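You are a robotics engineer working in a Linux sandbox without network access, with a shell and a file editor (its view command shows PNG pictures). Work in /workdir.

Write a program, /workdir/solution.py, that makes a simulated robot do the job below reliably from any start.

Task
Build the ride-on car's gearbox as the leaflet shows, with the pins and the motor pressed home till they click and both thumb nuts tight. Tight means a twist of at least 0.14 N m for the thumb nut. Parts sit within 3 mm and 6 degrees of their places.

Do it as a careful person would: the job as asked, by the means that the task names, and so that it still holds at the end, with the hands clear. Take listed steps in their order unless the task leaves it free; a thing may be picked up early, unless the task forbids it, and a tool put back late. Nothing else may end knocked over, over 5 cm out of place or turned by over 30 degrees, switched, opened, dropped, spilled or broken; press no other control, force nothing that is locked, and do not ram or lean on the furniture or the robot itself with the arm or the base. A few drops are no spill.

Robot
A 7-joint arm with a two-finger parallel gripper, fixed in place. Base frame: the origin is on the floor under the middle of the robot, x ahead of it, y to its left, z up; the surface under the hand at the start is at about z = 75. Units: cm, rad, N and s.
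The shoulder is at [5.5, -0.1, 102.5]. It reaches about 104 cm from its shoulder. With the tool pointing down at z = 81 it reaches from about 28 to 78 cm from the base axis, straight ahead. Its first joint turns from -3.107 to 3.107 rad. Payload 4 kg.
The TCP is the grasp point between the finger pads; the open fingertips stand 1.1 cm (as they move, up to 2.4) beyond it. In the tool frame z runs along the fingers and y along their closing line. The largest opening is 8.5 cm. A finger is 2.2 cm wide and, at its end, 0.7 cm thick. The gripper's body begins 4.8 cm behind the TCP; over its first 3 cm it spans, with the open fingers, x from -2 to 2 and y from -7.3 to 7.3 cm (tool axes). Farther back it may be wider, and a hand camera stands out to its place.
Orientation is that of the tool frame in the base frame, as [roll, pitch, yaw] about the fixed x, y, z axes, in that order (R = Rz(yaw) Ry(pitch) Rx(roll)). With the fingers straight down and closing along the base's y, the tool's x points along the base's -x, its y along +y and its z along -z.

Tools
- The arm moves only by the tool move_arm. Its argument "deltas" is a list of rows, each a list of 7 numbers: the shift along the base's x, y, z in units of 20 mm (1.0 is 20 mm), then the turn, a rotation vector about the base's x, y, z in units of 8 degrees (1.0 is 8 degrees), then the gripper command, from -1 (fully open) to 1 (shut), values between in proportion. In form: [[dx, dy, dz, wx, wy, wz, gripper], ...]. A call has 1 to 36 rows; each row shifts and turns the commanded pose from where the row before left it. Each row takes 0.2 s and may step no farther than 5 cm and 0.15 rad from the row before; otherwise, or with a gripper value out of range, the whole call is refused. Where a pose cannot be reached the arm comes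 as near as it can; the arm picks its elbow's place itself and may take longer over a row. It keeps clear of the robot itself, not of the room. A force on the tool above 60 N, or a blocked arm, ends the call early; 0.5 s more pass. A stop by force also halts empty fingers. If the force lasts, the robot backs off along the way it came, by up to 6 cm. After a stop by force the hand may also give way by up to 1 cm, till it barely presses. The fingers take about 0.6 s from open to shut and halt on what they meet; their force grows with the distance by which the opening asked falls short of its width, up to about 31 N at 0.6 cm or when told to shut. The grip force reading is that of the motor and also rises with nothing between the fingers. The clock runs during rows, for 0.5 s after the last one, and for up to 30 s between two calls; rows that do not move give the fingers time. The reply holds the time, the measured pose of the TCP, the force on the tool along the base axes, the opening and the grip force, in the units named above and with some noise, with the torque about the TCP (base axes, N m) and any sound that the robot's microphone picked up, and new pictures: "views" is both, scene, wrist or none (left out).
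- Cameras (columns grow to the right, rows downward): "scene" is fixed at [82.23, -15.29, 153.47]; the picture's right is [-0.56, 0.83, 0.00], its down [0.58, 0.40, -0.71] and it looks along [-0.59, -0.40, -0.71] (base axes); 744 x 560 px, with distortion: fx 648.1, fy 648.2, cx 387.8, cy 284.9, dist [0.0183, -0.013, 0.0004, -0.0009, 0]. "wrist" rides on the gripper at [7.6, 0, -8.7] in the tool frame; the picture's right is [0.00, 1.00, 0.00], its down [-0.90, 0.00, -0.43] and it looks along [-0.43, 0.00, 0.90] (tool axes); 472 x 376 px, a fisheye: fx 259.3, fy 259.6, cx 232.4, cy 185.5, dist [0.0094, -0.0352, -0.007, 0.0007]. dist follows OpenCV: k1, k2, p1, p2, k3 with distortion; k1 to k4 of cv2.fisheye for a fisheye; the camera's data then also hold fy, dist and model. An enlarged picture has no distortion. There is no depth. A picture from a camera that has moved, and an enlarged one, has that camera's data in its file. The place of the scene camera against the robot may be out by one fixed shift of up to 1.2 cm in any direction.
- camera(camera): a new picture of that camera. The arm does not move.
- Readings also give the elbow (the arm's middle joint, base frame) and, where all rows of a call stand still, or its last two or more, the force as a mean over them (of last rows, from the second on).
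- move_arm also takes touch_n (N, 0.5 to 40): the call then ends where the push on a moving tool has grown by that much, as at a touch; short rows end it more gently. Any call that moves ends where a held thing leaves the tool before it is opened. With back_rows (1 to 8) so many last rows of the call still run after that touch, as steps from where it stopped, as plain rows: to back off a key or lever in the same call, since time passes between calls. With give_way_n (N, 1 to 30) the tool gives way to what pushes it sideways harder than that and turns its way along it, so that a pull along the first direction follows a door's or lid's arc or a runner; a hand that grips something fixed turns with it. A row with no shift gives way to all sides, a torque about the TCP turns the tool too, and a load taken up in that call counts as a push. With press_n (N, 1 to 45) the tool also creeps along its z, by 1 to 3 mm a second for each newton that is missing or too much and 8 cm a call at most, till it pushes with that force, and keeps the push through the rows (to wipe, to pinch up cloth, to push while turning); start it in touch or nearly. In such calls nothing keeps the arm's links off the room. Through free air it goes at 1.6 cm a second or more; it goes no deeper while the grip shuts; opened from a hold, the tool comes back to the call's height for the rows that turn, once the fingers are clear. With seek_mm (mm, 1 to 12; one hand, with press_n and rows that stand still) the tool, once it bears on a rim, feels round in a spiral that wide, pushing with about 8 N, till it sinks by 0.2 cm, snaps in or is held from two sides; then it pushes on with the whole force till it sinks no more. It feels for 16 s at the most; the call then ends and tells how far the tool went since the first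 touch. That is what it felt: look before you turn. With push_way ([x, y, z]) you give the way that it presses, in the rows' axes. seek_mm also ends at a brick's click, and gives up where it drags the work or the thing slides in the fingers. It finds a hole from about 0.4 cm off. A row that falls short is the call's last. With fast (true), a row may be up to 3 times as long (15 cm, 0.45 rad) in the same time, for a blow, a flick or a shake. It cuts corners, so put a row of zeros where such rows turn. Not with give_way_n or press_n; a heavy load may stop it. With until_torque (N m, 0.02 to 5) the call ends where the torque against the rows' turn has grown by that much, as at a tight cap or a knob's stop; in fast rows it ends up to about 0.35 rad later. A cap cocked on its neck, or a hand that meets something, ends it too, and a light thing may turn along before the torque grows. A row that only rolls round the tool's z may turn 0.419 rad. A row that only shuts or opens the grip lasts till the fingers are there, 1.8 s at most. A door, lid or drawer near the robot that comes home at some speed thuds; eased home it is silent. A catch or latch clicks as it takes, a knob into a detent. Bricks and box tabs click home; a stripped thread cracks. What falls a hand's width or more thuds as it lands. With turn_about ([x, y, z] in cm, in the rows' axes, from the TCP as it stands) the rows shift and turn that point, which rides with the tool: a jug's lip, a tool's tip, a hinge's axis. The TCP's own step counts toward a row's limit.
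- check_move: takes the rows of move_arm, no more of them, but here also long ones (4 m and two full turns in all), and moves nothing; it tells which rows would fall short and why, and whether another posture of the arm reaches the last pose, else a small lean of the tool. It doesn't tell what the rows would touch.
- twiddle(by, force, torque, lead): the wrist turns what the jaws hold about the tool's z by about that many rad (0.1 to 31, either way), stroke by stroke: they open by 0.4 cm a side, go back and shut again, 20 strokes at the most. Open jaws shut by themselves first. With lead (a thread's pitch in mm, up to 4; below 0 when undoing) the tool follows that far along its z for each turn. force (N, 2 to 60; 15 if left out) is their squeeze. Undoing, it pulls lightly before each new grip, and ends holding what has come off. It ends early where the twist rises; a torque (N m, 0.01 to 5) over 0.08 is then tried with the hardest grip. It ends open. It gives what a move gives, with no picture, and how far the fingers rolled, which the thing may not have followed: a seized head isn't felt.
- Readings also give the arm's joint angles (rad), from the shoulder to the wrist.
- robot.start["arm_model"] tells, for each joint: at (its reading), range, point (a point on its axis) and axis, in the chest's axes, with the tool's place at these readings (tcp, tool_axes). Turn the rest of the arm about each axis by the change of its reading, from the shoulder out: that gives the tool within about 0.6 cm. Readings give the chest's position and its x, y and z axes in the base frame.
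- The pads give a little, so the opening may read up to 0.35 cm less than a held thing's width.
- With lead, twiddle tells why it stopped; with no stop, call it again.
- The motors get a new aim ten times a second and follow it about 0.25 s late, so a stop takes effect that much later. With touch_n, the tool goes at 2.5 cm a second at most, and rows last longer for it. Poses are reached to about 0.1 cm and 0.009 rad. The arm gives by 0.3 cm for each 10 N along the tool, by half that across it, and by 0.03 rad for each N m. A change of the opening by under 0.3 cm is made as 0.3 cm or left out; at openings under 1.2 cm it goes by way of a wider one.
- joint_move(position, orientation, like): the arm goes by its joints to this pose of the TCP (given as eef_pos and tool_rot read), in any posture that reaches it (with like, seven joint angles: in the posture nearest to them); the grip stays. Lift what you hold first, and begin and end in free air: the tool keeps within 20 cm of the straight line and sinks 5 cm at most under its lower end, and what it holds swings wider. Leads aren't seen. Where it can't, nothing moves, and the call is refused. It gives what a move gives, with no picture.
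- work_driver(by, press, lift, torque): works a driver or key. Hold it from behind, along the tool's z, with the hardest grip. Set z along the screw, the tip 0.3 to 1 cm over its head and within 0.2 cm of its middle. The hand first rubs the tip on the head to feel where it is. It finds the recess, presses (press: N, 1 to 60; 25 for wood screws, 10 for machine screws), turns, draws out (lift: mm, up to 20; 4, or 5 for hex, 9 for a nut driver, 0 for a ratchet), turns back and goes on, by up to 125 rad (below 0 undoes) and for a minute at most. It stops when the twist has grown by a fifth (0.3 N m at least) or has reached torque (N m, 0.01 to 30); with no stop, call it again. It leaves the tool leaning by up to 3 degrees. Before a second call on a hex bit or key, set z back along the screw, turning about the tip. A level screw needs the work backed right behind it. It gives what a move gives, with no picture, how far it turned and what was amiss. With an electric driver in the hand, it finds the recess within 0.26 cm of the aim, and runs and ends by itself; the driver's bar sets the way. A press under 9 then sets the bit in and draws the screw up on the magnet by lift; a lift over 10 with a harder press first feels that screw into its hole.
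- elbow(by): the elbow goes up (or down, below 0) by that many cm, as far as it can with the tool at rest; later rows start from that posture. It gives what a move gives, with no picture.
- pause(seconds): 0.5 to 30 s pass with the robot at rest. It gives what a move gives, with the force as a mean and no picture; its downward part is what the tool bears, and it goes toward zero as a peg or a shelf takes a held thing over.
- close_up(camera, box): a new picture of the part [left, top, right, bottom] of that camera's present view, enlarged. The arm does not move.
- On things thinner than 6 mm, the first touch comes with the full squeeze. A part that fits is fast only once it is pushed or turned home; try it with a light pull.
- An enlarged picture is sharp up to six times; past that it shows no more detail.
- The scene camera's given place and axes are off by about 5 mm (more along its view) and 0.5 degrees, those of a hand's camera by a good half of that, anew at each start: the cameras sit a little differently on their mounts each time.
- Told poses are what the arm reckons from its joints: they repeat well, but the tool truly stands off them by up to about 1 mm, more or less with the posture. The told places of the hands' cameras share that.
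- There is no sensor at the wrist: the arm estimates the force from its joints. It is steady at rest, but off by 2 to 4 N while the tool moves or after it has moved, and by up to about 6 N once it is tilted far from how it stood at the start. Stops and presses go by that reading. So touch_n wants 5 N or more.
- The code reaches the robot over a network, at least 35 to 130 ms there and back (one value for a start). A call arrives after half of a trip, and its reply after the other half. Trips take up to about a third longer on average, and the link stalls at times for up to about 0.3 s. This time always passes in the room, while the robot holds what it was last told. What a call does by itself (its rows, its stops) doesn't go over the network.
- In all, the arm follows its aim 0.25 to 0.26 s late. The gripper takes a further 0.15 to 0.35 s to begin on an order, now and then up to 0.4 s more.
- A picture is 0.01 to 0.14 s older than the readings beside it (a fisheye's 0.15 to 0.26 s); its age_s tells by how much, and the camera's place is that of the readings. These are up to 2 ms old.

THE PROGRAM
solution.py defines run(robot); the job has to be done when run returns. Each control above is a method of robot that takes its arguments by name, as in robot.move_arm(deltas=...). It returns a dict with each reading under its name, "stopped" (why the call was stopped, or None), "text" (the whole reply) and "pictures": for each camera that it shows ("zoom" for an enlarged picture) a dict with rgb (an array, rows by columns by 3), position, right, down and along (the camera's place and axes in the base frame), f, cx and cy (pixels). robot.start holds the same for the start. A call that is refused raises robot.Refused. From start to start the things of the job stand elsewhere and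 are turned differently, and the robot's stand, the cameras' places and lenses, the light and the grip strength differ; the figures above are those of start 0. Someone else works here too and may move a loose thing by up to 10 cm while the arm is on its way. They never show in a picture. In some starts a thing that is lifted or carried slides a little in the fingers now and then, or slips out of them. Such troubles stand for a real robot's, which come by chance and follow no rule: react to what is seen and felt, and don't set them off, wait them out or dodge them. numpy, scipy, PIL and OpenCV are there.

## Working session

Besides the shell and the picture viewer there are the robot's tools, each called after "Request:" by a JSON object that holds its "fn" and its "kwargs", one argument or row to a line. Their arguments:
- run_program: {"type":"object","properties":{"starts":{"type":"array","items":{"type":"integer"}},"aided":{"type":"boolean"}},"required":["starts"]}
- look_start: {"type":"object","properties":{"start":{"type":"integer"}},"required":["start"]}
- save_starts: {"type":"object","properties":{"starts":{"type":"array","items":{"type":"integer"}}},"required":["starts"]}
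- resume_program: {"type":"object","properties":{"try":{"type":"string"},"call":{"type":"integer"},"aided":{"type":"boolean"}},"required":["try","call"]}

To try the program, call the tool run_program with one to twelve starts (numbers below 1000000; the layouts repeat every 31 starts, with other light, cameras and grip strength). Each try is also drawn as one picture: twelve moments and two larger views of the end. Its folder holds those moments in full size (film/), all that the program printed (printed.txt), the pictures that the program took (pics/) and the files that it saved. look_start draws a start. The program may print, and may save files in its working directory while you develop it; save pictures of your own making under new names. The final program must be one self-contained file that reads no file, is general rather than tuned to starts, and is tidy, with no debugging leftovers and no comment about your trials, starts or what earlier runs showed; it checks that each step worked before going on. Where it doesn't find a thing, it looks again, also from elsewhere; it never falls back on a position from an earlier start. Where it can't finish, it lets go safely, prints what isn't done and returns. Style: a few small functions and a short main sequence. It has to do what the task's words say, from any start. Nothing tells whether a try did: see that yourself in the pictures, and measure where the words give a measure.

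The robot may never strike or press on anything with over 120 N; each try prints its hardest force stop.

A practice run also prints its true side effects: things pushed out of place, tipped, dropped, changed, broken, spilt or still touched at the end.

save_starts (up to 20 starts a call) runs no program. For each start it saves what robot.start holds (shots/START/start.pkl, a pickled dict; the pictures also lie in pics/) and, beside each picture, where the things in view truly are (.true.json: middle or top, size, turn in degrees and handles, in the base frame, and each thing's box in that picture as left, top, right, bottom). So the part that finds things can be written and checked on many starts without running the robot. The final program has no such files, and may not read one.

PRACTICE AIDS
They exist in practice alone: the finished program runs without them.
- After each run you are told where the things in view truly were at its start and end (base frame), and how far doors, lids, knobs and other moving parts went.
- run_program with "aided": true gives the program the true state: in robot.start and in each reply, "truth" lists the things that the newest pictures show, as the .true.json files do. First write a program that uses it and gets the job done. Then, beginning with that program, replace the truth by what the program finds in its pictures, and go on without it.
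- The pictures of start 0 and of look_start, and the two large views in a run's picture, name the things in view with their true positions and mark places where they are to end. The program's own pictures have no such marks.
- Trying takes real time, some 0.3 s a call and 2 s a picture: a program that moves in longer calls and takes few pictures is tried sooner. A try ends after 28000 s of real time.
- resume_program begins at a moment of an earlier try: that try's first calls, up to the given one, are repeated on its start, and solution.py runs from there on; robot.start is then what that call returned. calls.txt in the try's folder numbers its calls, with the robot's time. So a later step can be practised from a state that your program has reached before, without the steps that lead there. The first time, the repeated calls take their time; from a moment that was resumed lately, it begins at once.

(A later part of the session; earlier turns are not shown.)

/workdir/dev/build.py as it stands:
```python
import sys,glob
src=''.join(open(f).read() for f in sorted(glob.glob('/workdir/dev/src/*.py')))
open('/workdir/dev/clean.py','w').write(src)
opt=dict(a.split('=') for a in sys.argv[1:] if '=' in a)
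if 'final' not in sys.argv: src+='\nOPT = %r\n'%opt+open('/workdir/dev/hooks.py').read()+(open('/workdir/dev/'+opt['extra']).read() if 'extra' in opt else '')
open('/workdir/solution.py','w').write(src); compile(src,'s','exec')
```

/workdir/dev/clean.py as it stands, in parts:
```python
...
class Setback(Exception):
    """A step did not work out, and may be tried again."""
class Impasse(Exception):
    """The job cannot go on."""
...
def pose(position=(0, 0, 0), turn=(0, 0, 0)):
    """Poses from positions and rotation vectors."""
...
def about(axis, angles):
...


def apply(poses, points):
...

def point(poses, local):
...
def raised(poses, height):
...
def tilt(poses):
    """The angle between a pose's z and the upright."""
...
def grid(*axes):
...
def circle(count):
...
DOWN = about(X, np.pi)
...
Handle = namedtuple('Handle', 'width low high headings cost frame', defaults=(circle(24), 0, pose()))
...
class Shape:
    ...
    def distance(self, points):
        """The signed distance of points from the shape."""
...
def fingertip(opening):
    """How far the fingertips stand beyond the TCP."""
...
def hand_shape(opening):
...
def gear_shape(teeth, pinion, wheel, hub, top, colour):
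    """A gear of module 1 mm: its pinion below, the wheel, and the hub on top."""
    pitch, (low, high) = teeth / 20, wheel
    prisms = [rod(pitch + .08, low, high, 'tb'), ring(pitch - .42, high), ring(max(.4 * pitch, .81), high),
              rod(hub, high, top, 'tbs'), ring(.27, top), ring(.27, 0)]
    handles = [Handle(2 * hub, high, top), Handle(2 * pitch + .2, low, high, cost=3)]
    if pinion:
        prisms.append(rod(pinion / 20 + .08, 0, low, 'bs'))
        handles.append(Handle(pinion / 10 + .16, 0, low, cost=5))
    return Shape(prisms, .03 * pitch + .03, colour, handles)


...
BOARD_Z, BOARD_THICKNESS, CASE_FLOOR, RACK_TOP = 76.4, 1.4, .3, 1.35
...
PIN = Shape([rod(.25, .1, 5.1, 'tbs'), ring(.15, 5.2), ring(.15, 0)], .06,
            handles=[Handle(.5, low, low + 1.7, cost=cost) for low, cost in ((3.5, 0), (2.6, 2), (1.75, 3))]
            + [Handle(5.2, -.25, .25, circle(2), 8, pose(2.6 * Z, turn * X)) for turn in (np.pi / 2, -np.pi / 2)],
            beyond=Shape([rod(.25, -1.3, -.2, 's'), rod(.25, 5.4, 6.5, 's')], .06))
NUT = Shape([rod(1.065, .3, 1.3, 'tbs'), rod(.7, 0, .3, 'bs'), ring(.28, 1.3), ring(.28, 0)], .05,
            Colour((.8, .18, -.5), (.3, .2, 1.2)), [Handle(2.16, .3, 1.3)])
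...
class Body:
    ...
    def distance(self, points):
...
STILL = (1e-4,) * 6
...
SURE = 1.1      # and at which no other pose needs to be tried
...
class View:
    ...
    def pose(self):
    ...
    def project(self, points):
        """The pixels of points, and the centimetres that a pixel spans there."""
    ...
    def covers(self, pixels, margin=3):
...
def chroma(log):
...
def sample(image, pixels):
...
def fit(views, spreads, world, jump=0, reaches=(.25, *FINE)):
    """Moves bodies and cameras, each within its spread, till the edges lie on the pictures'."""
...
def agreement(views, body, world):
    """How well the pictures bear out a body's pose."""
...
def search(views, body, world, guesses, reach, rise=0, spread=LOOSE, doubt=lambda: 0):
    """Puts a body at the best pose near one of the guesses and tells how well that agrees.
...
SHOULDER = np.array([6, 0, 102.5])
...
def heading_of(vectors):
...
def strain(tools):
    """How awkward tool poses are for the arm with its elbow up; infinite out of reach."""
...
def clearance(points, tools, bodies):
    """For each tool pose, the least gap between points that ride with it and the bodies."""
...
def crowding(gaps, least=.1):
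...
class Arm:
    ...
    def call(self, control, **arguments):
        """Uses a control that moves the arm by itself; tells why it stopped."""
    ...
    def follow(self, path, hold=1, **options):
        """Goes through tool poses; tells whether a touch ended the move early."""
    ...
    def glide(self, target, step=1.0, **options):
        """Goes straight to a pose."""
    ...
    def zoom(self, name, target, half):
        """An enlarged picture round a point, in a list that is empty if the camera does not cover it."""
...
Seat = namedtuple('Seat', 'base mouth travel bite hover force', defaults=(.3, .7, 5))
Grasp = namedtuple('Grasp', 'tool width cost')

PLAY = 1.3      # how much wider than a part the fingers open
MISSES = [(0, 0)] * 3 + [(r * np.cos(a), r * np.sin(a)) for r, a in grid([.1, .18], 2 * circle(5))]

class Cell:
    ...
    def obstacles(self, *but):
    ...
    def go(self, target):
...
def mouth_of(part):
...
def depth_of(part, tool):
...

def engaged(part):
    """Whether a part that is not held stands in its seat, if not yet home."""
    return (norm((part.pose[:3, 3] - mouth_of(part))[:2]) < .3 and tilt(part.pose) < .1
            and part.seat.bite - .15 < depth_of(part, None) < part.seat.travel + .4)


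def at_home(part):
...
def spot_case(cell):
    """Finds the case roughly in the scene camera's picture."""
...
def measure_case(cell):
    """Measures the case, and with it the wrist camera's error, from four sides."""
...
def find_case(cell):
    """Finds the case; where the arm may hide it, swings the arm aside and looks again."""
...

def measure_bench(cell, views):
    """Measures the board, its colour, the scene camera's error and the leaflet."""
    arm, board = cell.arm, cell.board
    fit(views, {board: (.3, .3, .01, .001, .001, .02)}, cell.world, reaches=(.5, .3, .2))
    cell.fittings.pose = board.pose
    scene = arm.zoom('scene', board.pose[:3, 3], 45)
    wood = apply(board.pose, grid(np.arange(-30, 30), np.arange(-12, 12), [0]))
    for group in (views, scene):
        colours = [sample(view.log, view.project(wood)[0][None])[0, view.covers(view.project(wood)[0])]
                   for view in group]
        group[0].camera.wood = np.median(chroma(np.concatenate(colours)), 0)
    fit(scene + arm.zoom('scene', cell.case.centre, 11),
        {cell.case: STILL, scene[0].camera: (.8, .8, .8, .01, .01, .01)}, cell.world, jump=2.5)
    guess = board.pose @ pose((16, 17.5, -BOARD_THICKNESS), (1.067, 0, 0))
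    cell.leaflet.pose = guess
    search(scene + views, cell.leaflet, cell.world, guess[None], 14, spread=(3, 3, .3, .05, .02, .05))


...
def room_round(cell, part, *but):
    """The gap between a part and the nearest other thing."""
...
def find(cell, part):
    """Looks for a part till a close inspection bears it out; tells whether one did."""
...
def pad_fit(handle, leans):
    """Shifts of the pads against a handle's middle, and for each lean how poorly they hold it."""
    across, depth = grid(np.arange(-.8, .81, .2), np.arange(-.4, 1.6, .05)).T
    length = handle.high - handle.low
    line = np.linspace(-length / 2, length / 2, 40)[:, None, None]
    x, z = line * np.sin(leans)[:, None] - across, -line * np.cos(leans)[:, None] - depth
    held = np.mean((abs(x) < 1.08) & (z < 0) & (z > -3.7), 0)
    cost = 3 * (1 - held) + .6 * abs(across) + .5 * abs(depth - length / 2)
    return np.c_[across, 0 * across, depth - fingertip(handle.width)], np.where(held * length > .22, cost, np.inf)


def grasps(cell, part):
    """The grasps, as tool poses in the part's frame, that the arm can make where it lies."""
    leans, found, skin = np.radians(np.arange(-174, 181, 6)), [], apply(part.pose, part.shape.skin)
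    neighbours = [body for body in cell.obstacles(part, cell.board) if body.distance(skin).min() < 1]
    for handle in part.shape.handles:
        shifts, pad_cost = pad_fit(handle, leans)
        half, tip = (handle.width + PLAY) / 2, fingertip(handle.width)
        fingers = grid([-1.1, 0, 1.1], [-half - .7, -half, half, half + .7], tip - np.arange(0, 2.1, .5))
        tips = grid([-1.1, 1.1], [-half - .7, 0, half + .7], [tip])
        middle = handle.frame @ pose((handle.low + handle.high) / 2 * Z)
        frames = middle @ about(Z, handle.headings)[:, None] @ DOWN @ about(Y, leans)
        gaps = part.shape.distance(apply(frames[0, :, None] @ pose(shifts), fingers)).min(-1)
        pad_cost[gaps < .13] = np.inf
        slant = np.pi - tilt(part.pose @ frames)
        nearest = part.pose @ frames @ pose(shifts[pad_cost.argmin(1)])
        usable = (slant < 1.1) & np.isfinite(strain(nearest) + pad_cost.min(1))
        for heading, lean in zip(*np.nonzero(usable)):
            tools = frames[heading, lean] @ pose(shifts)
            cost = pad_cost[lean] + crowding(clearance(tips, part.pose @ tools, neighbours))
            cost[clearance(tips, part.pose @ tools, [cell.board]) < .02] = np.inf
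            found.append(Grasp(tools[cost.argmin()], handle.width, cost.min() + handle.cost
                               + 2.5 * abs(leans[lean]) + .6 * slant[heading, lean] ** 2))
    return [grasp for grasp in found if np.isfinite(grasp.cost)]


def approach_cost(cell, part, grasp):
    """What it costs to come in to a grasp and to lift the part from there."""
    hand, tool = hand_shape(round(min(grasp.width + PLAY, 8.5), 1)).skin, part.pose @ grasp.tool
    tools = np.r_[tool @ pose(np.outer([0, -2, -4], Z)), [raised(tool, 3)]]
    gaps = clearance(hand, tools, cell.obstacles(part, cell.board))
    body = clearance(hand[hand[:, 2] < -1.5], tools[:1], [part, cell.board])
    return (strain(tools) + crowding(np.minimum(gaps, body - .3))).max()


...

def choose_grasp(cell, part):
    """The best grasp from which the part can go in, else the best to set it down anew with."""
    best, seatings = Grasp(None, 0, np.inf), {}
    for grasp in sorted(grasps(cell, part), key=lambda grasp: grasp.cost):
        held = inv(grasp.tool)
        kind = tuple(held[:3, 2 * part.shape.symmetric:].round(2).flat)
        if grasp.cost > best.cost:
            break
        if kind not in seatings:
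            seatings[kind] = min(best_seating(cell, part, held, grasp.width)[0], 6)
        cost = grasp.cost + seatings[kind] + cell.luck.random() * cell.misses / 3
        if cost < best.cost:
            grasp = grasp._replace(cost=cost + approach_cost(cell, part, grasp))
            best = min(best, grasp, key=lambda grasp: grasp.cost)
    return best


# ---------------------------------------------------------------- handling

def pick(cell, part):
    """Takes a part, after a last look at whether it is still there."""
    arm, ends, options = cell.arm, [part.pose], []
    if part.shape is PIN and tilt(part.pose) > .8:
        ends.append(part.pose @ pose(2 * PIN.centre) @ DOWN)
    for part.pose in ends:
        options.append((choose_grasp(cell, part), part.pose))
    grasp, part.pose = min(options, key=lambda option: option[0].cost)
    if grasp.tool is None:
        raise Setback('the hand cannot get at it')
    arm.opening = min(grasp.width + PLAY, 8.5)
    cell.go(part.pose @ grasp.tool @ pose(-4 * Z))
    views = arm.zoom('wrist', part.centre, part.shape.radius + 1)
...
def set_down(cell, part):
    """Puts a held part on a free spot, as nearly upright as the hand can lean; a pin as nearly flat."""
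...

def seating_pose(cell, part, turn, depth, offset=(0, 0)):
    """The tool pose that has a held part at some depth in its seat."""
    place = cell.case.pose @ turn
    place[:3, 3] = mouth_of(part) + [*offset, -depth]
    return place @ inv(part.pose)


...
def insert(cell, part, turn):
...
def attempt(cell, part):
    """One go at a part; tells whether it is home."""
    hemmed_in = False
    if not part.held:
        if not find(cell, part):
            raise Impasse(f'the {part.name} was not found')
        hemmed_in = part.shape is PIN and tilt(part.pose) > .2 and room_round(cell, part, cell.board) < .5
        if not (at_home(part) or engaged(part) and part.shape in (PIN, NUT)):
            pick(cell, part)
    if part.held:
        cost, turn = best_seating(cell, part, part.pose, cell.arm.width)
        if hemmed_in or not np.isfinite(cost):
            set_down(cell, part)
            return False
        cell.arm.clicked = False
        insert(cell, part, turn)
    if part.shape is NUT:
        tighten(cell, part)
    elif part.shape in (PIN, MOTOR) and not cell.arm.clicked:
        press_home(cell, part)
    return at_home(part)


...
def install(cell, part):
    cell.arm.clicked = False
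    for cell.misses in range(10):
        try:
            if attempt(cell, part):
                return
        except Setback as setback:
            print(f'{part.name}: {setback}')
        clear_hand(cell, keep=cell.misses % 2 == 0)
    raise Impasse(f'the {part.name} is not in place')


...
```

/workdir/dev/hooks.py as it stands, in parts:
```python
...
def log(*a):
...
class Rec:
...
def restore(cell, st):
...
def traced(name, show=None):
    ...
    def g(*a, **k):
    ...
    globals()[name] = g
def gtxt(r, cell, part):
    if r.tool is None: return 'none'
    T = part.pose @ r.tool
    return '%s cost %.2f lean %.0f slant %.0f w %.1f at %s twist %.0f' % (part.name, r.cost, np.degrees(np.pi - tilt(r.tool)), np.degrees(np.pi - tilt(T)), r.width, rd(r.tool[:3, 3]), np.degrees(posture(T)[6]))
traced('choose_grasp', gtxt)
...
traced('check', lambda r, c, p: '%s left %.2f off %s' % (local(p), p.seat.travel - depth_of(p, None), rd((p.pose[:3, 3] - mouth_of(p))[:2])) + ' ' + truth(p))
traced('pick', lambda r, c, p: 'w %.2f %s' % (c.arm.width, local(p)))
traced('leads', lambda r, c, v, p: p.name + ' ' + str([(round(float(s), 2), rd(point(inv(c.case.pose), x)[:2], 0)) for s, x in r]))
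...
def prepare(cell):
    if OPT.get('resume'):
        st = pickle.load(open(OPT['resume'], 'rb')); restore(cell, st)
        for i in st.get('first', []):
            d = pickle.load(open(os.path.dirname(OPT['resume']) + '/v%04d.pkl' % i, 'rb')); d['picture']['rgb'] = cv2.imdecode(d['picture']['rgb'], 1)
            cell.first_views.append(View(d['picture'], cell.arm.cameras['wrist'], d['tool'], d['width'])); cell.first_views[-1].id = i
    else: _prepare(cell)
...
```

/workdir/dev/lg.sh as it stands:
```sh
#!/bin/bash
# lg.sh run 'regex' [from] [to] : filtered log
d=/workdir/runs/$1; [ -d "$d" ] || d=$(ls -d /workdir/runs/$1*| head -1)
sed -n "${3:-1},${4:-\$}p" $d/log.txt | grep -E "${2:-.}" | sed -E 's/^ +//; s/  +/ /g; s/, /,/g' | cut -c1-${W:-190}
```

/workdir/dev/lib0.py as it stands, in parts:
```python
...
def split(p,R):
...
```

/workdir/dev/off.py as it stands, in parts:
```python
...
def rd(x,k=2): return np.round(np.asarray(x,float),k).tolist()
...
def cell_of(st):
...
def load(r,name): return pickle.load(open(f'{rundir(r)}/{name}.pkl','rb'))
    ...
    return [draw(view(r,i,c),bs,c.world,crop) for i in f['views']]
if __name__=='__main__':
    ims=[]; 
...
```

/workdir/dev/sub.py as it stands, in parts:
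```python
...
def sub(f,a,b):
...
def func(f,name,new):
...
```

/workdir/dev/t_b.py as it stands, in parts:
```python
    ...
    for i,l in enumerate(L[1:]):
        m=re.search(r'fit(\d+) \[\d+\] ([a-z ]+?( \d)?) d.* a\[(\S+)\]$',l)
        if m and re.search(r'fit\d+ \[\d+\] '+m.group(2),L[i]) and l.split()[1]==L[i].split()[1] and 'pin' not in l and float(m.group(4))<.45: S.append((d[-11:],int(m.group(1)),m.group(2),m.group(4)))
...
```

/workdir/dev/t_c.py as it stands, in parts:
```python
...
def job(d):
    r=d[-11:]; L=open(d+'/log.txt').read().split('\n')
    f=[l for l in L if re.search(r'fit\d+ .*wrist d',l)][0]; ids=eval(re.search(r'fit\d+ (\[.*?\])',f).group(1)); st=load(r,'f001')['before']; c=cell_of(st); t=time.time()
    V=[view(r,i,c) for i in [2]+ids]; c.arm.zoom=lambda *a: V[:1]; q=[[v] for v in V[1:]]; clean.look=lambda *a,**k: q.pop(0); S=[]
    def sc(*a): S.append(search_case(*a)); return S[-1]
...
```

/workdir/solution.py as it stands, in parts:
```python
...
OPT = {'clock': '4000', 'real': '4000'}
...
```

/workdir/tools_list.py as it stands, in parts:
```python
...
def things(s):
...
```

```bash
cd /workdir/dev; cat > b_tight.py <<'E'
from off import *
import re
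def cases():
    out=[]
    for d in sorted(glob.glob('/workdir/runs/0[12]*_start*')):
        if not os.path.exists(d+'/log.txt'): continue
        n=None; armed=False; seen=[]
        for l in open(d+'/log.txt'):
            l=re.sub(r' +',' ',l).replace(', ',',')
            m=re.search(r' fit(\d+) ',l)
            if m: n=int(m.group(1))
            if 'SETBACK' in l: armed=True
            if '=====' in l: armed=False
            m=re.search(r'inspect True (.*?) \[(.*?)\] t(\S+) y(\S+)',l)
            if m and armed:
                p=np.array(eval(m.group(2))); t=float(m.group(3))
                if any(norm(p-q)<.6 for q in seen): continue
                seen.append(p); out.append((os.path.basename(d),n,m.group(1),p,t,float(m.group(4))))
    return out
if __name__=='__main__':
    C=cases(); print(len(C))
    for r,n,name,p,t,y in C:
        if (abs(p[0])<10 and abs(p[1])<5.5 and (t>8 or p[2]<1)) or 'pin' in name and t>15: print(r[:3],r[9:],n,name,rd(p,1),round(t),round(y))
E
python3 b_tight.py
```

```text
162
016 14 24 pin 1 [-16.1, -6.2, 5.2] 180 -69
016 14 65 pin 3 [-22.9, -6.2, 5.1] 180 -46
019 0 58 pin 3 [-9.7, -3.8, -1.7] 41 -166
019 0 76 pin 3 [-9.1, -3.8, -1.7] 46 -150
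019 0 82 pin 3 [-14.1, -4.8, -0.2] 87 -2
019 11 65 pin 2 [-0.6, -1.3, 0.2] 76 62
019 11 67 pin 2 [-0.4, -0.6, -0.0] 51 47
019 11 80 pin 2 [-4.1, 18.1, -0.8] 89 0
019 13 217 motor [6.2, 0.9, 5.4] 13 -48
019 15 42 pin 1 [-4.8, 0.3, 0.7] 11 -74
019 15 80 pin 1 [-5.1, 1.2, 2.4] 11 -15
019 15 83 pin 1 [-5.6, 1.6, 0.8] 12 -46
019 15 86 pin 1 [-5.1, 1.2, 3.2] 14 -2
019 2 42 pin 1 [2.8, -3.7, -0.2] 55 -164
019 2 44 pin 1 [-4.4, -4.0, 0.8] 88 -2
019 2 50 pin 1 [-2.7, -4.4, 0.8] 57 -10
019 2 59 pin 1 [-4.9, -4.2, 1.2] 90 0
019 2 61 pin 1 [-6.7, -4.2, 1.1] 92 0
019 3 41 pin 1 [-4.9, -0.1, 1.2] 14 61
019 3 98 pin 1 [-5.1, 3.9, 0.5] 91 -62
019 5 86 pin 3 [5.3, -0.5, 0.8] 53 -150
019 5 89 pin 3 [5.2, -0.4, 0.1] 65 -154
019 5 95 pin 3 [4.8, -0.4, -0.4] 52 -151
019 5 97 pin 3 [0.6, -3.7, 0.5] 66 -11
019 5 100 pin 3 [0.6, -2.3, 1.5] 94 16
019 6 247 pin 1 [-3.0, -11.4, -0.2] 71 -178
019 6 250 pin 1 [-2.4, -10.3, -0.4] 75 -177
019 8 42 pin 1 [-5.0, 0.0, 0.9] 8 -49
019 8 54 pin 1 [-4.7, 2.5, 1.8] 26 -86
019 8 222 pin 2 [-3.4, 3.9, 3.2] 84 -2
019 8 224 pin 2 [-4.6, 4.8, 2.4] 90 0
019 9 52 pin 2 [-1.1, 0.6, 0.5] 88 14
019 9 54 pin 2 [0.3, 1.1, 0.3] 50 1
019 9 57 pin 2 [4.6, 2.2, 1.0] 78 -163
019 9 61 pin 2 [-0.3, 1.1, 0.2] 77 11
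019 9 66 pin 2 [0.2, 1.0, 1.0] 80 11
019 9 72 pin 2 [5.1, 3.3, 0.1] 84 -153
020 0 231 pin 3 [-26.0, 17.4, -1.1] 89 -176
020 0 237 pin 3 [-29.0, 18.5, -1.4] 69 5
020 0 243 pin 3 [-23.9, 18.7, -1.2] 90 -164
020 0 249 pin 3 [-24.2, 19.9, -1.2] 92 -155
020 0 307 pin 3 [-28.9, 17.2, -1.4] 74 12
020 13 63 pin 1 [-9.5, -0.4, 0.6] 92 -132
020 13 95 pin 1 [-1.6, 3.1, 0.5] 90 169
020 3 39 pin 1 [-7.1, 1.6, 0.6] 89 -79
020 9 39 pin 1 [-9.2, -5.4, 0.2] 89 -179
020 9 347 pin 3 [26.1, -13.8, 0.1] 90 -171
022 31 179 thumb nut 2 [2.4, 3.5, 7.8] 152 -75
022 33 178 thumb nut 2 [2.4, 3.5, 7.6] 152 -84
022 34 433 pin 4 [-38.2, 17.3, -1.2] 90 -87
024 64 75 pin 3 [-13.5, 1.9, 0.2] 90 -111
025 71 138 blue gear [1.5, -1.0, 2.0] 65 -139
025 71 144 blue gear [-0.3, -2.5, 3.2] 116 41
025 78 100 blue gear [-2.4, -1.1, 4.7] 115 131
025 80 215 thumb nut 2 [-2.8, -0.9, 6.6] 52 -124
025 80 240 thumb nut 2 [2.4, 3.0, 7.0] 179 98
026 20 52 pin 1 [-12.8, -3.0, 0.3] 90 -176
026 20 58 pin 1 [22.2, 1.7, 0.2] 90 -85
026 21 1270 pin 1 [-8.1, 3.3, 1.6] 90 -98
026 27 86 pin 4 [4.3, 0.4, 0.6] 0 -59
027 100 262 pin 4 [-2.1, -3.0, 0.5] 89 168
027 97 40 pin 2 [-12.2, -2.1, 0.2] 90 -150
027 97 43 pin 2 [23.5, 1.9, 0.2] 90 175
027 97 108 pin 4 [-20.6, 0.6, 0.1] 90 -144
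027 98 159 green gear [4.3, 1.0, 5.0] 67 146
027 98 168 green gear [4.9, 1.1, 1.4] 64 113
027 99 178 pin 2 [1.1, 4.5, 1.6] 90 -97
```

```bash
cd /workdir/dev; cat > x_probe.py <<'E'

def prepare(cell):
    find_case(cell); arm=cell.arm; C=cell.case.pose
    turn=min((about(Z,0.)@DOWN, about(Z,np.pi)@DOWN), key=lambda t: strain(C@pose((-3,1.5,4))@t))
    for opening in (0,1.3):
        arm.opening=opening
        cell.go(C@pose((-2.5,1.6,9))@turn)
        for tip in (1.85,1.3,.9,.5):
            z=tip+fingertip(opening)
            arm.glide(C@pose((-2.5,2.4-opening/2,z))@turn,step=.5,touch_n=7)
            out=[]
            for y in np.arange(2.6,3.9,.1)-opening/2:
                arm.follow([C@pose((-2.5,y,z))@turn],hold=1)
                p=point(inv(C),arm.tool[:3,3]); F=inv(C)[:3,:3]@arm.reply['force']
                out.append((round(p[1]+arm.width/2,2),round(F[1],1)))
                if abs(F[1])>7: break
            log('PROBE',opening,arm.width,tip,round(p[2]-fingertip(opening),2),[(float(a),float(b)) for a,b in out])
            arm.glide(C@pose((-2.5,2.4-opening/2,z))@turn,step=.5)
        arm.glide(raised(arm.aim,8))
    raise Impasse('probe')
E
python3 build.py clock=4000 real=4000 extra=x_probe.py
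```

```text
(no output)
```

Request:
{"fn": "run_program", "kwargs": {
  "starts": [0]
}}

```text
start 0: the program ran to its end; ended at 157 s after 109 calls; force stops 0; side effects: none; picture: runs/028_start0/film.png
truly, at the start (base frame, cm): output gear middle [3.8, -67.6, 77.4], turned 161.0 degrees; blue gear middle [-2.8, -44.1, 76.5], turned 141.0 degrees; orange gear middle [13.7, -45.1, 77.7], turned 161.0 degrees; green gear middle [13.9, -55.6, 77.6], turned -42.0 degrees; gearbox cover middle [60.7, -61.4, 78.8], turned 93.0 degrees; steel pin middle [58.2, -49.3, 79.0], turned 180.0 degrees; steel pin middle [54.8, -49.3, 79.0], turned 180.0 degrees; steel pin middle [51.4, -49.3, 79.0], turned 180.0 degrees; steel pin middle [48.0, -49.3, 79.0], turned 180.0 degrees; thumb nut middle [30.7, -46.4, 77.0], turned -28.0 degrees; thumb nut middle [46.2, -41.7, 77.0], turned -146.0 degrees; drive motor middle [51.0, -66.9, 79.7], turned 54.0 degrees; gearbox case middle [31.9, -55.5, 79.9], turned 180.0 degrees; gearbox job board middle [32.0, -55.5, 77.1], turned 180.0 degrees; toy gearbox leaflet middle [15.2, -83.2, 88.3], turned -180.0 degrees
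truly, at the end (base frame, cm): output gear middle [3.8, -67.6, 77.4], turned 161.0 degrees; blue gear middle [-2.8, -44.1, 76.5], turned 141.0 degrees; orange gear middle [13.7, -45.1, 77.7], turned 161.0 degrees; green gear middle [13.9, -55.6, 77.6], turned -42.0 degrees; gearbox cover middle [60.7, -61.4, 78.8], turned 93.0 degrees; steel pin middle [58.2, -49.3, 79.0], turned 180.0 degrees; steel pin middle [54.8, -49.3, 79.0], turned 180.0 degrees; steel pin middle [51.4, -49.3, 79.0], turned 180.0 degrees; steel pin middle [48.0, -49.3, 79.0], turned 180.0 degrees; thumb nut middle [30.7, -46.4, 77.0], turned -28.0 degrees; thumb nut middle [46.2, -41.7, 77.0], turned -146.0 degrees; drive motor middle [51.0, -66.9, 79.7], turned 54.0 degrees; gearbox case middle [31.9, -55.5, 79.9], turned 180.0 degrees; gearbox job board middle [32.0, -55.5, 77.1], turned 180.0 degrees; test button middle [42.0, -80.0, 77.0], slid to -0.0 (shut 0.0, open 0.3); toy gearbox leaflet middle [15.2, -83.2, 88.3], turned -180.0 degrees
truly, parts that move: test button slides from 0 (shut) to 3 (open) mm: -0 at the start, -0 to -0 on the way, -0 at the end
Stopped: probe. Not done: pin 1, pin 2, pin 3, pin 4, output gear, blue gear, orange gear, green gear, cover, thumb nut 1, thumb nut 2, motor
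```

```bash
cd /workdir/dev; W=330 ./lg.sh 028_start0 'PROBE|!'
```

```text
0 #1 ! out of reach,approached as far as the arm can: row 1
58 #23 PROBE 0 0.0 1.85 1.99 [(2.53,-1.5),(2.67,-0.8),(2.75,1.1),(2.86,0.0),(2.86,-1.5),(2.93,-2.5),(3.09,-3.8),(3.19,-4.4),(3.24,-5.9),(3.24,-8.0)]
66 #31 PROBE 0 0.0 1.3 1.44 [(2.5,-2.8),(2.61,-5.3),(2.62,-6.9),(2.79,-6.3),(2.82,-6.6),(2.84,-8.7)]
73 #37 PROBE 0 0.0 0.9 0.97 [(2.53,-1.1),(2.58,-5.0),(2.58,-5.9),(2.64,-8.0)]
79 #43 PROBE 0 0.0 0.5 0.49 [(2.5,-0.8),(2.55,-3.8),(2.58,-6.4),(2.58,-7.0)]
101 #60 PROBE 1.3 1.4 1.85 1.87 [(2.53,-1.9),(2.61,-3.0),(2.76,-2.8),(2.81,-4.9),(2.9,-5.1),(3.01,-4.6),(3.13,-4.4),(3.23,-3.6),(3.35,-3.9),(3.4,-4.3),(3.44,-4.3),(3.57,-4.0),(3.66,-4.6)]
117 #75 PROBE 1.3 1.44 1.3 1.35 [(2.49,-1.8),(2.51,-3.6),(2.64,-3.9),(2.77,-3.9),(2.91,-3.3),(2.95,-3.3),(3.12,-4.1),(3.16,-4.1),(3.29,-5.2),(3.39,-5.6),(3.49,-6.2),(3.53,-6.0),(3.64,-6.3)]
132 #90 PROBE 1.3 1.44 0.9 1.02 [(2.48,-3.1),(2.48,-4.6),(2.59,-5.1),(2.7,-5.1),(2.81,-4.7),(2.91,-4.3),(3.06,-4.3),(3.11,-4.7),(3.28,-6.2),(3.35,-5.7),(3.41,-6.4),(3.53,-6.8),(3.63,-7.8)]
145 #103 PROBE 1.3 1.4 0.5 0.65 [(2.46,-1.6),(2.48,-3.2),(2.52,-4.9),(2.62,-6.2),(2.77,-6.7),(2.81,-6.3),(2.95,-6.6),(3.04,-6.4),(3.15,-6.3),(3.22,-6.5),(3.3,-7.8)]
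```

```bash
cd /workdir/dev; cat > /tmp/ed.py <<'E'
import sys; sys.path.insert(0,'/workdir/dev')
from sub import *
sub(J,"""Grasp = namedtuple('Grasp', 'tool width cost')

PLAY = 1.3      # how much wider than a part the fingers open
""","""Grasp = namedtuple('Grasp', 'tool width opening cost')

# How much wider than a part the fingers open, and how far their backs may brush other things:
# as a rule, and where there is no room for that.
MARGINS = [(1.3, 0), (.6, 0), (.5, .3)]
""")
func(J,'engaged','''def engaged(part):
    """Whether a part that is not held stands in its seat, if not yet home."""
    least = -.35 if part.shape is PIN else part.seat.bite - .15
    return (norm((part.pose[:3, 3] - mouth_of(part))[:2]) < .3 and tilt(part.pose) < .1
            and least < depth_of(part, None) < part.seat.travel + .4)
''')
func(J,'find_case','''def clear_views(cell):
    """Leaves the arm where it is, then swings it to either side, out of the scene camera's way."""
    heading = heading_of(cell.arm.tool[:3, 3] - SHOULDER)
    yield
    for turn in (.7, -.7):
        cell.go(about(Z, heading + turn) @ pose((38, 0, 108)) @ DOWN)
        yield


def find_case(cell):
    cell.arm.call('elbow', by=30)
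    for _ in clear_views(cell):
        if spot_case(cell) and measure_case(cell):
            cell.board.pose = cell.fittings.pose = cell.case.pose
            return
        cell.case.pose, cell.arm.cameras['wrist'].pose = None, pose()
    raise Impasse('the case was not found')


def measure_scene(cell):
    """Measures the scene camera's error on the case, and gives its picture of the bench."""
    arm, case, camera = cell.arm, cell.case, cell.arm.cameras['scene']
    for _ in clear_views(cell):
        views, camera.pose = arm.zoom('scene', case.centre, 45) + arm.zoom('scene', case.centre, 11), pose()
        measure_wood(cell, views[:1])
        fit(views, {case: STILL, camera: (.8, .8, .8, .01, .01, .01)}, cell.world, jump=2.5)
        if agreement(views, case, cell.world) > SURE:
            return views[:1]
    raise Impasse('the scene camera does not show the case')


def measure_wood(cell, views):
    """Measures the board's colour, against which a camera's other colours are told."""
    wood = apply(cell.board.pose, grid(np.arange(-30, 30), np.arange(-12, 12), [0]))
    colours = [sample(view.log, view.project(wood)[0][None])[0, view.covers(view.project(wood)[0])]
               for view in views]
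    views[0].camera.wood = np.median(chroma(np.concatenate(colours)), 0)
''')
func(J,'measure_bench','''def measure_bench(cell, views):
    """Measures the board, both cameras and the leaflet."""
    board = cell.board
    fit(views, {board: (.3, .3, .01, .001, .001, .02)}, cell.world, reaches=(.5, .3, .2))
    cell.fittings.pose = board.pose
    measure_wood(cell, views)
    scene = measure_scene(cell)
    cell.leaflet.pose = guess = board.pose @ pose((16, 17.5, -BOARD_THICKNESS), (1.067, 0, 0))
    search(scene + views, cell.leaflet, cell.world, guess[None], 14, spread=(3, 3, .3, .05, .02, .05))
''')
sub(J,"grid(np.arange(-.8, .81, .2), np","grid(np.arange(-1, 1.01, .2), np")
sub(J,"def grasps(cell, part):","def grasps(cell, part, play):")
sub(J,"""        half, tip = (handle.width + PLAY) / 2, fingertip(handle.width)
""","""        half, tip = (handle.width + play) / 2, fingertip(handle.width)
""")
sub(J,"""            found.append(Grasp(tools[cost.argmin()], handle.width, cost.min() + handle.cost
""","""            found.append(Grasp(tools[cost.argmin()], handle.width, 2 * half, cost.min() + handle.cost
""")
func(J,'approach_cost','''def approach_cost(cell, part, grasp, brush):
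    """What it costs to come in to a grasp and to lift the part from there."""
    hand, tool = hand_shape(round(grasp.opening, 1)).skin, part.pose @ grasp.tool
    tools, others = np.r_[tool @ pose(np.outer([0, -2, -4], Z)), [raised(tool, 3)]], cell.obstacles(part, cell.board)
    gaps = np.minimum(clearance(hand, tools, others) + brush, clearance(hand[hand[:, 2] > 1.9], tools, others))
    body = clearance(hand[hand[:, 2] < -1.5], tools[:1], [part, cell.board])
    return (strain(tools) + crowding(np.minimum(gaps, body - .3))).max()
''')
sub(J,"def choose_grasp(cell, part):","def choose_grasp(cell, part, play, brush):")
sub(J,"Grasp(None, 0, np.inf), {}","Grasp(None, 0, 0, np.inf), {}")
sub(J,"sorted(grasps(cell, part), key","sorted(grasps(cell, part, play), key")
sub(J,"approach_cost(cell, part, grasp))","approach_cost(cell, part, grasp, brush))")
sub(J,'''# ---------------------------------------------------------------- handling

def pick(cell, part):
    """Takes a part, after a last look at whether it is still there."""
    arm, ends, options = cell.arm, [part.pose], []
    if part.shape is PIN and tilt(part.pose) > .8:
        ends.append(part.pose @ pose(2 * PIN.centre) @ DOWN)
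    for part.pose in ends:
        options.append((choose_grasp(cell, part), part.pose))
    grasp, part.pose = min(options, key=lambda option: option[0].cost)
    if grasp.tool is None:
        raise Setback('the hand cannot get at it')
    arm.opening = min(grasp.width + PLAY, 8.5)
''','''def plan_grasp(cell, part):
    """The best grasp with the widest margins that leave one, if any; a lying pin may be taken by either end."""
    ends, options = [part.pose], []
    if part.shape is PIN and tilt(part.pose) > .8:
        ends.append(part.pose @ pose(2 * PIN.centre) @ DOWN)
    for margins in MARGINS:
        for part.pose in ends:
            options.append((choose_grasp(cell, part, *margins), part.pose))
        grasp, part.pose = min(options, key=lambda option: option[0].cost)
        if grasp.tool is not None:
            return grasp
    return None


# ---------------------------------------------------------------- handling

def pick(cell, part):
    """Takes a part, after a last look at whether it is still there."""
    arm, grasp = cell.arm, plan_grasp(cell, part)
    if not grasp:
        raise Setback('the hand cannot get at it')
    arm.opening = grasp.opening
''')
sub(J,'''def seating_pose(''','''def make_room(cell, part):
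    """Puts aside the nearest of the loose parts that lie close by a part."""
    skin = apply(part.pose, part.shape.skin)
    loose = [body for body in cell.obstacles(part) if body in cell.to_do and body.shape is not PIN]
    nearest = min(loose, key=lambda body: body.distance(skin).min(), default=None)
    if nearest and nearest.distance(skin).min() < 1.5 and find(cell, nearest):
        pick(cell, nearest)
        set_down(cell, nearest)


def seating_pose(''')
sub(M,"""    handles = [Handle(2 * hub, high, top), Handle(2 * pitch + .2, low, high, cost=3)]
""","""    handles = [Handle(2 * hub, high, top), Handle(2 * pitch + .2, low, high, cost=3)]
    handles += [Handle(high - low, pitch - .9, pitch, circle(2), 10, spoke)
                for spoke in about(Z, circle(12)) @ pose((low + high) / 2 * Z, np.pi / 2 * X)]
""")
sub(H,"def gtxt(r, cell, part):","def gtxt(r, cell, part, *m):")
sub(H,"return '%s cost %.2f lean","return str(m) + '%s cost %.2f lean")
E
python3 /tmp/ed.py; cat > b_t3.py <<'E'
from off import *
from multiprocessing import Pool
def txt(p,g):
    if not g: return 'none'
    T=p.pose@g.tool; return 'cost %.2f lean %.0f slant %.0f w %.1f/%.1f at %s' % (g.cost, np.degrees(np.pi - tilt(g.tool)), np.degrees(np.pi - tilt(T)), g.width,g.opening, rd(g.tool[:3, 3]))
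def job(a):
    r,n,name=a; c=cell_of(load(r,'f%03d'%n)['after']); p=c.B[name]; t=time.time(); g=plan_grasp(c,p); print(r,n,name,txt(p,g),'%.0fs'%(time.time()-t),flush=True)
if __name__=='__main__': Pool(2).map(job,[('027_start97',108,'pin 4'),('027_start98',168,'green gear'),('027_start100',262,'pin 4'),('027_start97',124,'pin 4'),('027_start98',224,'green gear'),('027_start100',315,'pin 4')],1)
E
OMP_NUM_THREADS=1 python3 b_t3.py
```

```text
027_start98 168 green gear cost 18.40 lean 90 slant 39 w 0.8/2.1 at [-2.83, -2.08, 1.3] 55s
027_start97 108 pin 4 cost 19.46 lean 90 slant 0 w 0.5/1.0 at [-2.34, 0.0, 4.45] 64s
027_start98 224 green gear cost 18.48 lean 90 slant 48 w 0.8/2.1 at [-2.78, -2.07, 1.3] 51s
027_start97 124 pin 4 cost 8.73 lean 42 slant 48 w 0.5/1.0 at [-2.24, 0.0, 5.95] 66smultiprocessing.pool.RemoteTraceback: 
"""
Traceback (most recent call last):
  File "/workdir/dev/b_t3.py", line 7, in job
    r,n,name=a; c=cell_of(load(r,'f%03d'%n)['after']); p=c.B[name]; t=time.time(); g=plan_grasp(c,p); print(r,n,name,txt(p,g),'%.0fs'%(time.time()-t),flush=True)
                                                                                     ~~~~~~~~~~^^^^^
  File "/workdir/dev/clean.py", line 1265, in plan_grasp
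    options.append((choose_grasp(cell, part, *margins), part.pose))
                    ~~~~~~~~~~~~^^^^^^^^^^^^^^^^^^^^^^
  File "/workdir/dev/clean.py", line 1253, in choose_grasp
    grasp = grasp._replace(cost=cost + approach_cost(cell, part, grasp, brush))
                                       ~~~~~~~~~~~~~^^^^^^^^^^^^^^^^^^^^^^^^^^
  File "/workdir/dev/clean.py", line 1225, in approach_cost
    gaps = np.minimum(clearance(hand, tools, others) + brush, clearance(hand[hand[:, 2] > 1.9], tools, others))
                                                              ~~~~~~~~~^^^^^^^^^^^^^^^^^^^^^^^^^^^^^^^^^^^^^^^
  File "/workdir/dev/clean.py", line 706, in clearance
    return gaps.min(-1)
           ~~~~~~~~^^^^
ValueError: zero-size array to reduction operation minimum which has no identity
"""

The above exception was the direct cause of the following exception:

Traceback (most recent call last):
  File "/workdir/dev/b_t3.py", line 8, in <module>
    if __name__=='__main__': Pool(2).map(job,[('027_start97',108,'pin 4'),('027_start98',168,'green gear'),('027_start100',262,'pin 4'),('027_start97',124,'pin 4'),('027_start98',224,'green gear'),('027_start100',315,'pin 4')],1)
                             ~~~~~~~~~~~^^^^^^^^^^^^^^^^^^^^^^^^^^^^^^^^^^^^^^^^^^^^^^^^^^^^^^^^^^^^^^^^^^^^^^^^^^^^^^^^^^^^^^^^^^^^^^^^^^^^^^^^^^^^^^^^^^^^^^^^^^^^^^^^^^^^^^^^^^^^^^^^^^^^^^^^^^^^^^^^^^^^^^^^^^^^^^^^^^^^^^^^^^^^^
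ValueError: zero-size array to reduction operation minimum which has no identity
```

```bash
cd /workdir/dev; cat > /tmp/ed.py <<'E'
import sys; sys.path.insert(0,'/workdir/dev')
from sub import *
sub(J,"""# How much wider than a part the fingers open, and how far their backs may brush other things:
# as a rule, and where there is no room for that.
MARGINS = [(1.3, 0), (.6, 0), (.5, .3)]
""","""# Margins: how much wider than a part the fingers open, and how far their backs may brush other things.
AMPLE, NARROW, BRUSHING = (1.3, 0), (.6, 0), (.5, .3)
""")
func(J,'approach_cost','''def approach_cost(cell, part, grasp, brush):
    """What it costs to come in to a grasp and to lift the part from there."""
    hand, tool = hand_shape(round(grasp.opening, 1)).skin, part.pose @ grasp.tool
    tools = np.r_[tool @ pose(np.outer([0, -2, -4], Z)), [raised(tool, 3)]]
    tips, others = hand[hand[:, 2] > fingertip(grasp.opening) - .5], cell.obstacles(part, cell.board)
    gaps = np.minimum(clearance(hand, tools, others) + brush, clearance(tips, tools, others))
    body = clearance(hand[hand[:, 2] < -1.5], tools[:1], [part, cell.board])
    return (strain(tools) + crowding(np.minimum(gaps, body - .3))).max()
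''')
func(J,'plan_grasp','''def plan_grasp(cell, part, margins):
    """The best grasp within these margins, or None; a lying pin may be taken by either end."""
    ends, options = [part.pose], []
    if part.shape is PIN and tilt(part.pose) > .8:
        ends.append(part.pose @ pose(2 * PIN.centre) @ DOWN)
    for part.pose in ends:
        options.append((choose_grasp(cell, part, *margins), part.pose))
    grasp, part.pose = min(options, key=lambda option: option[0].cost)
    return None if grasp.tool is None else grasp
''')
sub(J,'''def pick(cell, part):
    """Takes a part, after a last look at whether it is still there."""
    arm, grasp = cell.arm, plan_grasp(cell, part)
    if not grasp:
        raise Setback('the hand cannot get at it')
    arm.opening = grasp.opening
''','''def pick(cell, part, grasp):
    """Grips and lifts a part, after a last look at whether it is still there."""
    arm = cell.arm
    arm.opening = grasp.opening
''')
func(J,'make_room','''def make_room(cell, part):
    """Puts aside one of the loose parts that lie close by a part; tells whether there was one to move."""
    skin = apply(part.pose, part.shape.skin)
    loose = [body for body in cell.obstacles(part) if body in cell.to_do and body.shape is not PIN]
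    for body in sorted(loose, key=lambda body: body.distance(skin).min()):
        grasp = body.distance(skin).min() < 1.5 and find(cell, body) and plan_grasp(cell, body, AMPLE)
        if grasp:
            pick(cell, body, grasp)
            set_down(cell, body)
            return True
    return False


def take(cell, part):
    """Picks a part up, with as much margin as there is room for."""
    grasp = plan_grasp(cell, part, AMPLE) or plan_grasp(cell, part, NARROW)
    if (not grasp or cell.misses > 2) and make_room(cell, part):
        raise Setback('another part lay in the way')
    grasp = grasp or plan_grasp(cell, part, BRUSHING)
    if not grasp:
        raise Setback('the hand cannot get at it')
    pick(cell, part, grasp)
''')
sub(J,"""(PIN, NUT)):
            pick(cell, part)""","""(PIN, NUT)):
            take(cell, part)""")
sub(J,"keep=cell.misses % 2 == 0)","keep=part.held and cell.misses % 2 == 0)")
sub(H,"traced('pick', lambda r, c, p:","traced('make_room', lambda r, c, p: r)\ntraced('pick', lambda r, c, p, g:")
E
python3 /tmp/ed.py; cat > b_t3.py <<'E'
from off import *
from multiprocessing import Pool
def txt(p,g):
    if not g: return 'none'
    T=p.pose@g.tool; return 'cost %.2f lean %.0f slant %.0f w %.1f/%.1f at %s' % (g.cost, np.degrees(np.pi - tilt(g.tool)), np.degrees(np.pi - tilt(T)), g.width,g.opening, rd(g.tool[:3, 3]))
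def job(a):
    r,n,name=a; c=cell_of(load(r,'f%03d'%n)['after']); p=c.B[name]
    for m in (NARROW,BRUSHING):
        t=time.time(); g=plan_grasp(c,p,m); print(r,n,name,m,txt(p,g),'%.0fs'%(time.time()-t),flush=True)
if __name__=='__main__': Pool(2).map(job,[('027_start100',262,'pin 4'),('027_start100',315,'pin 4')],1)
E
OMP_NUM_THREADS=1 python3 b_t3.py
```

```text
027_start100 315 pin 4 (0.6, 0) none 29s
027_start100 262 pin 4 (0.6, 0) none 31s
027_start100 315 pin 4 (0.5, 0.3) cost 10.13 lean 72 slant 18 w 0.5/1.0 at [-2.41, 0.0, 4.5] 24s
027_start100 262 pin 4 (0.5, 0.3) cost 9.05 lean 72 slant 17 w 0.5/1.0 at [-2.39, 0.0, 4.71] 22s
```

```bash
cd /workdir/dev; cat > /tmp/ed.py <<'E'
import sys,pickle; sys.path.insert(0,'/workdir/dev')
from sub import *
sub(H,"""        st = pickle.load(open(OPT['resume'], 'rb')); restore(cell, st)
""","""        OPT['resume'] = min(OPT['resume'].split(','), key=lambda f: norm(np.subtract(pickle.load(open(f, 'rb'))['reply']['eef_pos'], cell.arm.reply['eef_pos'])))
        st = pickle.load(open(OPT['resume'], 'rb')); restore(cell, st); log('resumed', OPT['resume'])
""")
for r,n in (('027_start97',108),('027_start98',168),('027_start100',262)):
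    f=pickle.load(open(f'/workdir/runs/{r}/f{n:03d}.pkl','rb')); pickle.dump(f['after'],open(f'/workdir/runs/{r}/s_r.pkl','wb')); print(r,f['views'],f['after']['reply']['clock'])
E
python3 /tmp/ed.py; grep -E '^ *197\b' ../runs/027_start97/calls.txt | cut -c1-120;  grep -E '^ *315\b' ../runs/027_start98/calls.txt | cut -c1-120;  grep -E '^ *187\b' ../runs/027_start100/calls.txt | cut -c1-120
cat > b_floor.py <<'E'
from off import *
from multiprocessing import Pool
from b_t3 import txt
def job(k):
    rng=np.random.default_rng(k); r=['027_start100','027_start97','027_start52','027_start94'][k%4]
    c=cell_of(load(r,'s_pin%d'%(1+k//4%4))); p=c.to_do[0]
    while True:
        p.pose=c.case.pose@pose((rng.uniform(-8,8),rng.uniform(-4,4),.55))@about(Z,rng.uniform(0,6.3))@about(Y,np.pi/2)@about(Z,rng.uniform(0,6.3))@pose(-PIN.centre)
        if room_round(c,p,c.board)>0 and (abs(point(inv(c.case.pose),p.centre)[:2])<(8,4)).all(): break
    t=time.time()
    for m in (AMPLE,NARROW,BRUSHING):
        g=plan_grasp(c,p,m)
        if g: break
    T=inv(c.case.pose)@p.pose; print(k,p.name,rd(point(T,PIN.centre)[:2],1),round(np.degrees(heading_of(T[:,2]))%180),'room %.2f'%room_round(c,p,c.board),m,txt(p,g),'%.0fs'%(time.time()-t),flush=True)
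if __name__=='__main__': Pool(2).map(job,range(40),1)
E
(OMP_NUM_THREADS=1 python3 b_floor.py > /tmp/floor.txt 2>&1 &) ; sleep 5; R=/workdir/runs; cat > x_one.py <<'E'

_install1 = install
def install(cell, part):
    _install1(cell, part); raise Impasse('dev: one part done')
E
python3 build.py clock=4000 real=1500 extra=x_one.py resume=$R/027_start97/s_r.pkl,$R/027_start98/s_r.pkl,$R/027_start100/s_r.pkl
```

```text
027_start97 [193, 195, 197] 600.1
027_start98 [310, 312, 315] 708.6
027_start100 [183, 185, 187] 694.3
197 600.2 s close_up
315 708.7 s close_up
187 694.4 s close_up
```

Request:
{"fn": "resume_program", "kwargs": {
  "try": "027_start97",
  "call": 197
}}

```text
start 97: the program ran to its end; ended at 824 s after 81 calls; force stops 0; side effects: none; picture: runs/029_start97/film.png
truly, at the start (base frame, cm): output gear middle [29.8, -42.1, 77.4], turned -169.0 degrees; blue gear middle [14.2, -32.6, 76.4], turned -107.0 degrees; orange gear middle [56.7, -24.3, 77.7], turned -69.0 degrees; green gear middle [27.6, -14.8, 76.3], turned -113.0 degrees; gearbox cover middle [71.8, 4.2, 78.8], turned 53.0 degrees; steel pin middle [61.9, 6.3, 79.0], turned -135.0 degrees; steel pin middle [59.5, 3.9, 79.0], turned -135.0 degrees; steel pin middle [57.1, 1.5, 79.0], turned -135.0 degrees; steel pin middle [54.7, -0.9, 79.0], turned -135.0 degrees; thumb nut middle [61.6, -4.0, 77.0], turned 99.0 degrees; thumb nut middle [42.0, -7.8, 77.0], turned 157.0 degrees; drive motor middle [65.1, -14.3, 79.7], turned 35.0 degrees; gearbox case middle [47.7, -16.7, 79.9], turned -135.0 degrees; gearbox job board middle [47.7, -16.6, 77.1], turned -135.0 degrees; test button middle [72.1, -26.9, 77.0], slid to -0.0 (shut 0.0, open 0.3); screwdriver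 middle [78.2, -12.6, 75.8], turned -115.0 degrees
truly, at the end (base frame, cm): output gear middle [29.8, -42.1, 77.4], turned -169.0 degrees; blue gear middle [14.2, -32.6, 76.4], turned -108.0 degrees; orange gear middle [56.7, -24.3, 77.7], turned -69.0 degrees; green gear middle [27.6, -14.8, 76.3], turned -113.0 degrees; gearbox cover middle [73.6, -4.1, 78.8], turned -120.0 degrees; steel pin middle [45.0, -20.1, 79.3], turned 81.0 degrees; steel pin middle [45.9, -17.4, 79.4], turned 150.0 degrees; steel pin middle [49.0, -16.9, 79.3], turned 139.0 degrees; steel pin middle [51.0, -13.3, 79.3], turned -165.0 degrees; thumb nut middle [61.6, -4.0, 77.0], turned 99.0 degrees; thumb nut middle [42.0, -7.8, 77.0], turned 157.0 degrees; drive motor middle [65.1, -14.3, 79.7], turned 35.0 degrees; gearbox case middle [47.7, -16.7, 79.9], turned -135.0 degrees; gearbox job board middle [47.7, -16.6, 77.1], turned -135.0 degrees; test button middle [72.1, -26.9, 77.0], slid to -0.0 (shut 0.0, open 0.3); toy gearbox leaflet middle [49.4, -53.4, 88.3], turned -135.0 degrees
truly, parts that move: test button slides from 0 (shut) to 3 (open) mm: -0 at the start, -0 to -0 on the way, -0 at the end; charger switch slides from 0 (shut) to 14 (open) mm: 0 at the start, 0 to 0 on the way, 0 at the end
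pin 4: another part lay in the way
Stopped: dev: one part done. Not done: pin 4, output gear, blue gear, orange gear, green gear, cover, thumb nut 1, thumb nut 2, motor
```

Request:
{"fn": "resume_program", "kwargs": {
  "try": "027_start98",
  "call": 315
}}

```text
start 98: the program ran to its end; ended at 988 s after 105 calls; force stops 0; side effects: none; picture: runs/030_start98/film.png
truly, at the start (base frame, cm): output gear middle [34.6, -41.4, 77.4], turned 119.0 degrees; blue gear middle [41.2, -22.8, 76.4], turned -99.0 degrees; orange gear middle [39.5, -50.7, 76.4], turned -36.0 degrees; green gear middle [50.0, -36.6, 77.6], turned -62.0 degrees; gearbox cover middle [88.3, -12.1, 79.0], turned 126.0 degrees; steel pin middle [76.0, -0.8, 79.0], turned -135.0 degrees; steel pin middle [73.6, -3.2, 79.0], turned -135.0 degrees; steel pin middle [71.2, -5.6, 79.0], turned -135.0 degrees; steel pin middle [68.8, -8.0, 79.0], turned -135.0 degrees; thumb nut middle [56.2, -17.9, 77.0], turned 136.0 degrees; thumb nut middle [75.3, -27.9, 77.0], turned 85.0 degrees; drive motor middle [69.8, -39.5, 77.6], turned 117.0 degrees
truly, at the end (base frame, cm): output gear middle [65.1, -20.4, 78.6], turned 68.0 degrees; blue gear middle [63.1, -23.9, 78.9], turned 164.0 degrees; orange gear middle [60.0, -24.4, 79.9], turned -89.0 degrees; green gear middle [59.1, -27.1, 80.7], turned 168.0 degrees; gearbox cover middle [88.3, -12.1, 79.0], turned 126.0 degrees; steel pin middle [59.1, -27.1, 79.3], turned 151.0 degrees; steel pin middle [60.0, -24.5, 79.3], turned 134.0 degrees; steel pin middle [63.1, -23.9, 79.3], turned 103.0 degrees; steel pin middle [65.1, -20.4, 79.3], turned 179.0 degrees; thumb nut middle [56.2, -17.9, 77.0], turned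 136.0 degrees; thumb nut middle [75.3, -27.9, 77.0], turned 85.0 degrees; drive motor middle [69.8, -39.5, 77.6], turned 117.0 degrees; gearbox case middle [61.8, -23.7, 79.9], turned -135.0 degrees; gearbox job board middle [61.9, -23.7, 77.1], turned -135.0 degrees; toy gearbox leaflet middle [69.4, -55.3, 88.3], turned -136.0 degrees; test button middle [86.3, -33.9, 77.0], slid to -0.0 (shut 0.0, open 0.3)
truly, parts that move: test button slides from 0 (shut) to 3 (open) mm: -0 at the start, -0 to -0 on the way, -0 at the end
green gear: it is no longer there
Stopped: dev: one part done. Not done: green gear, cover, thumb nut 1, thumb nut 2, motor
```

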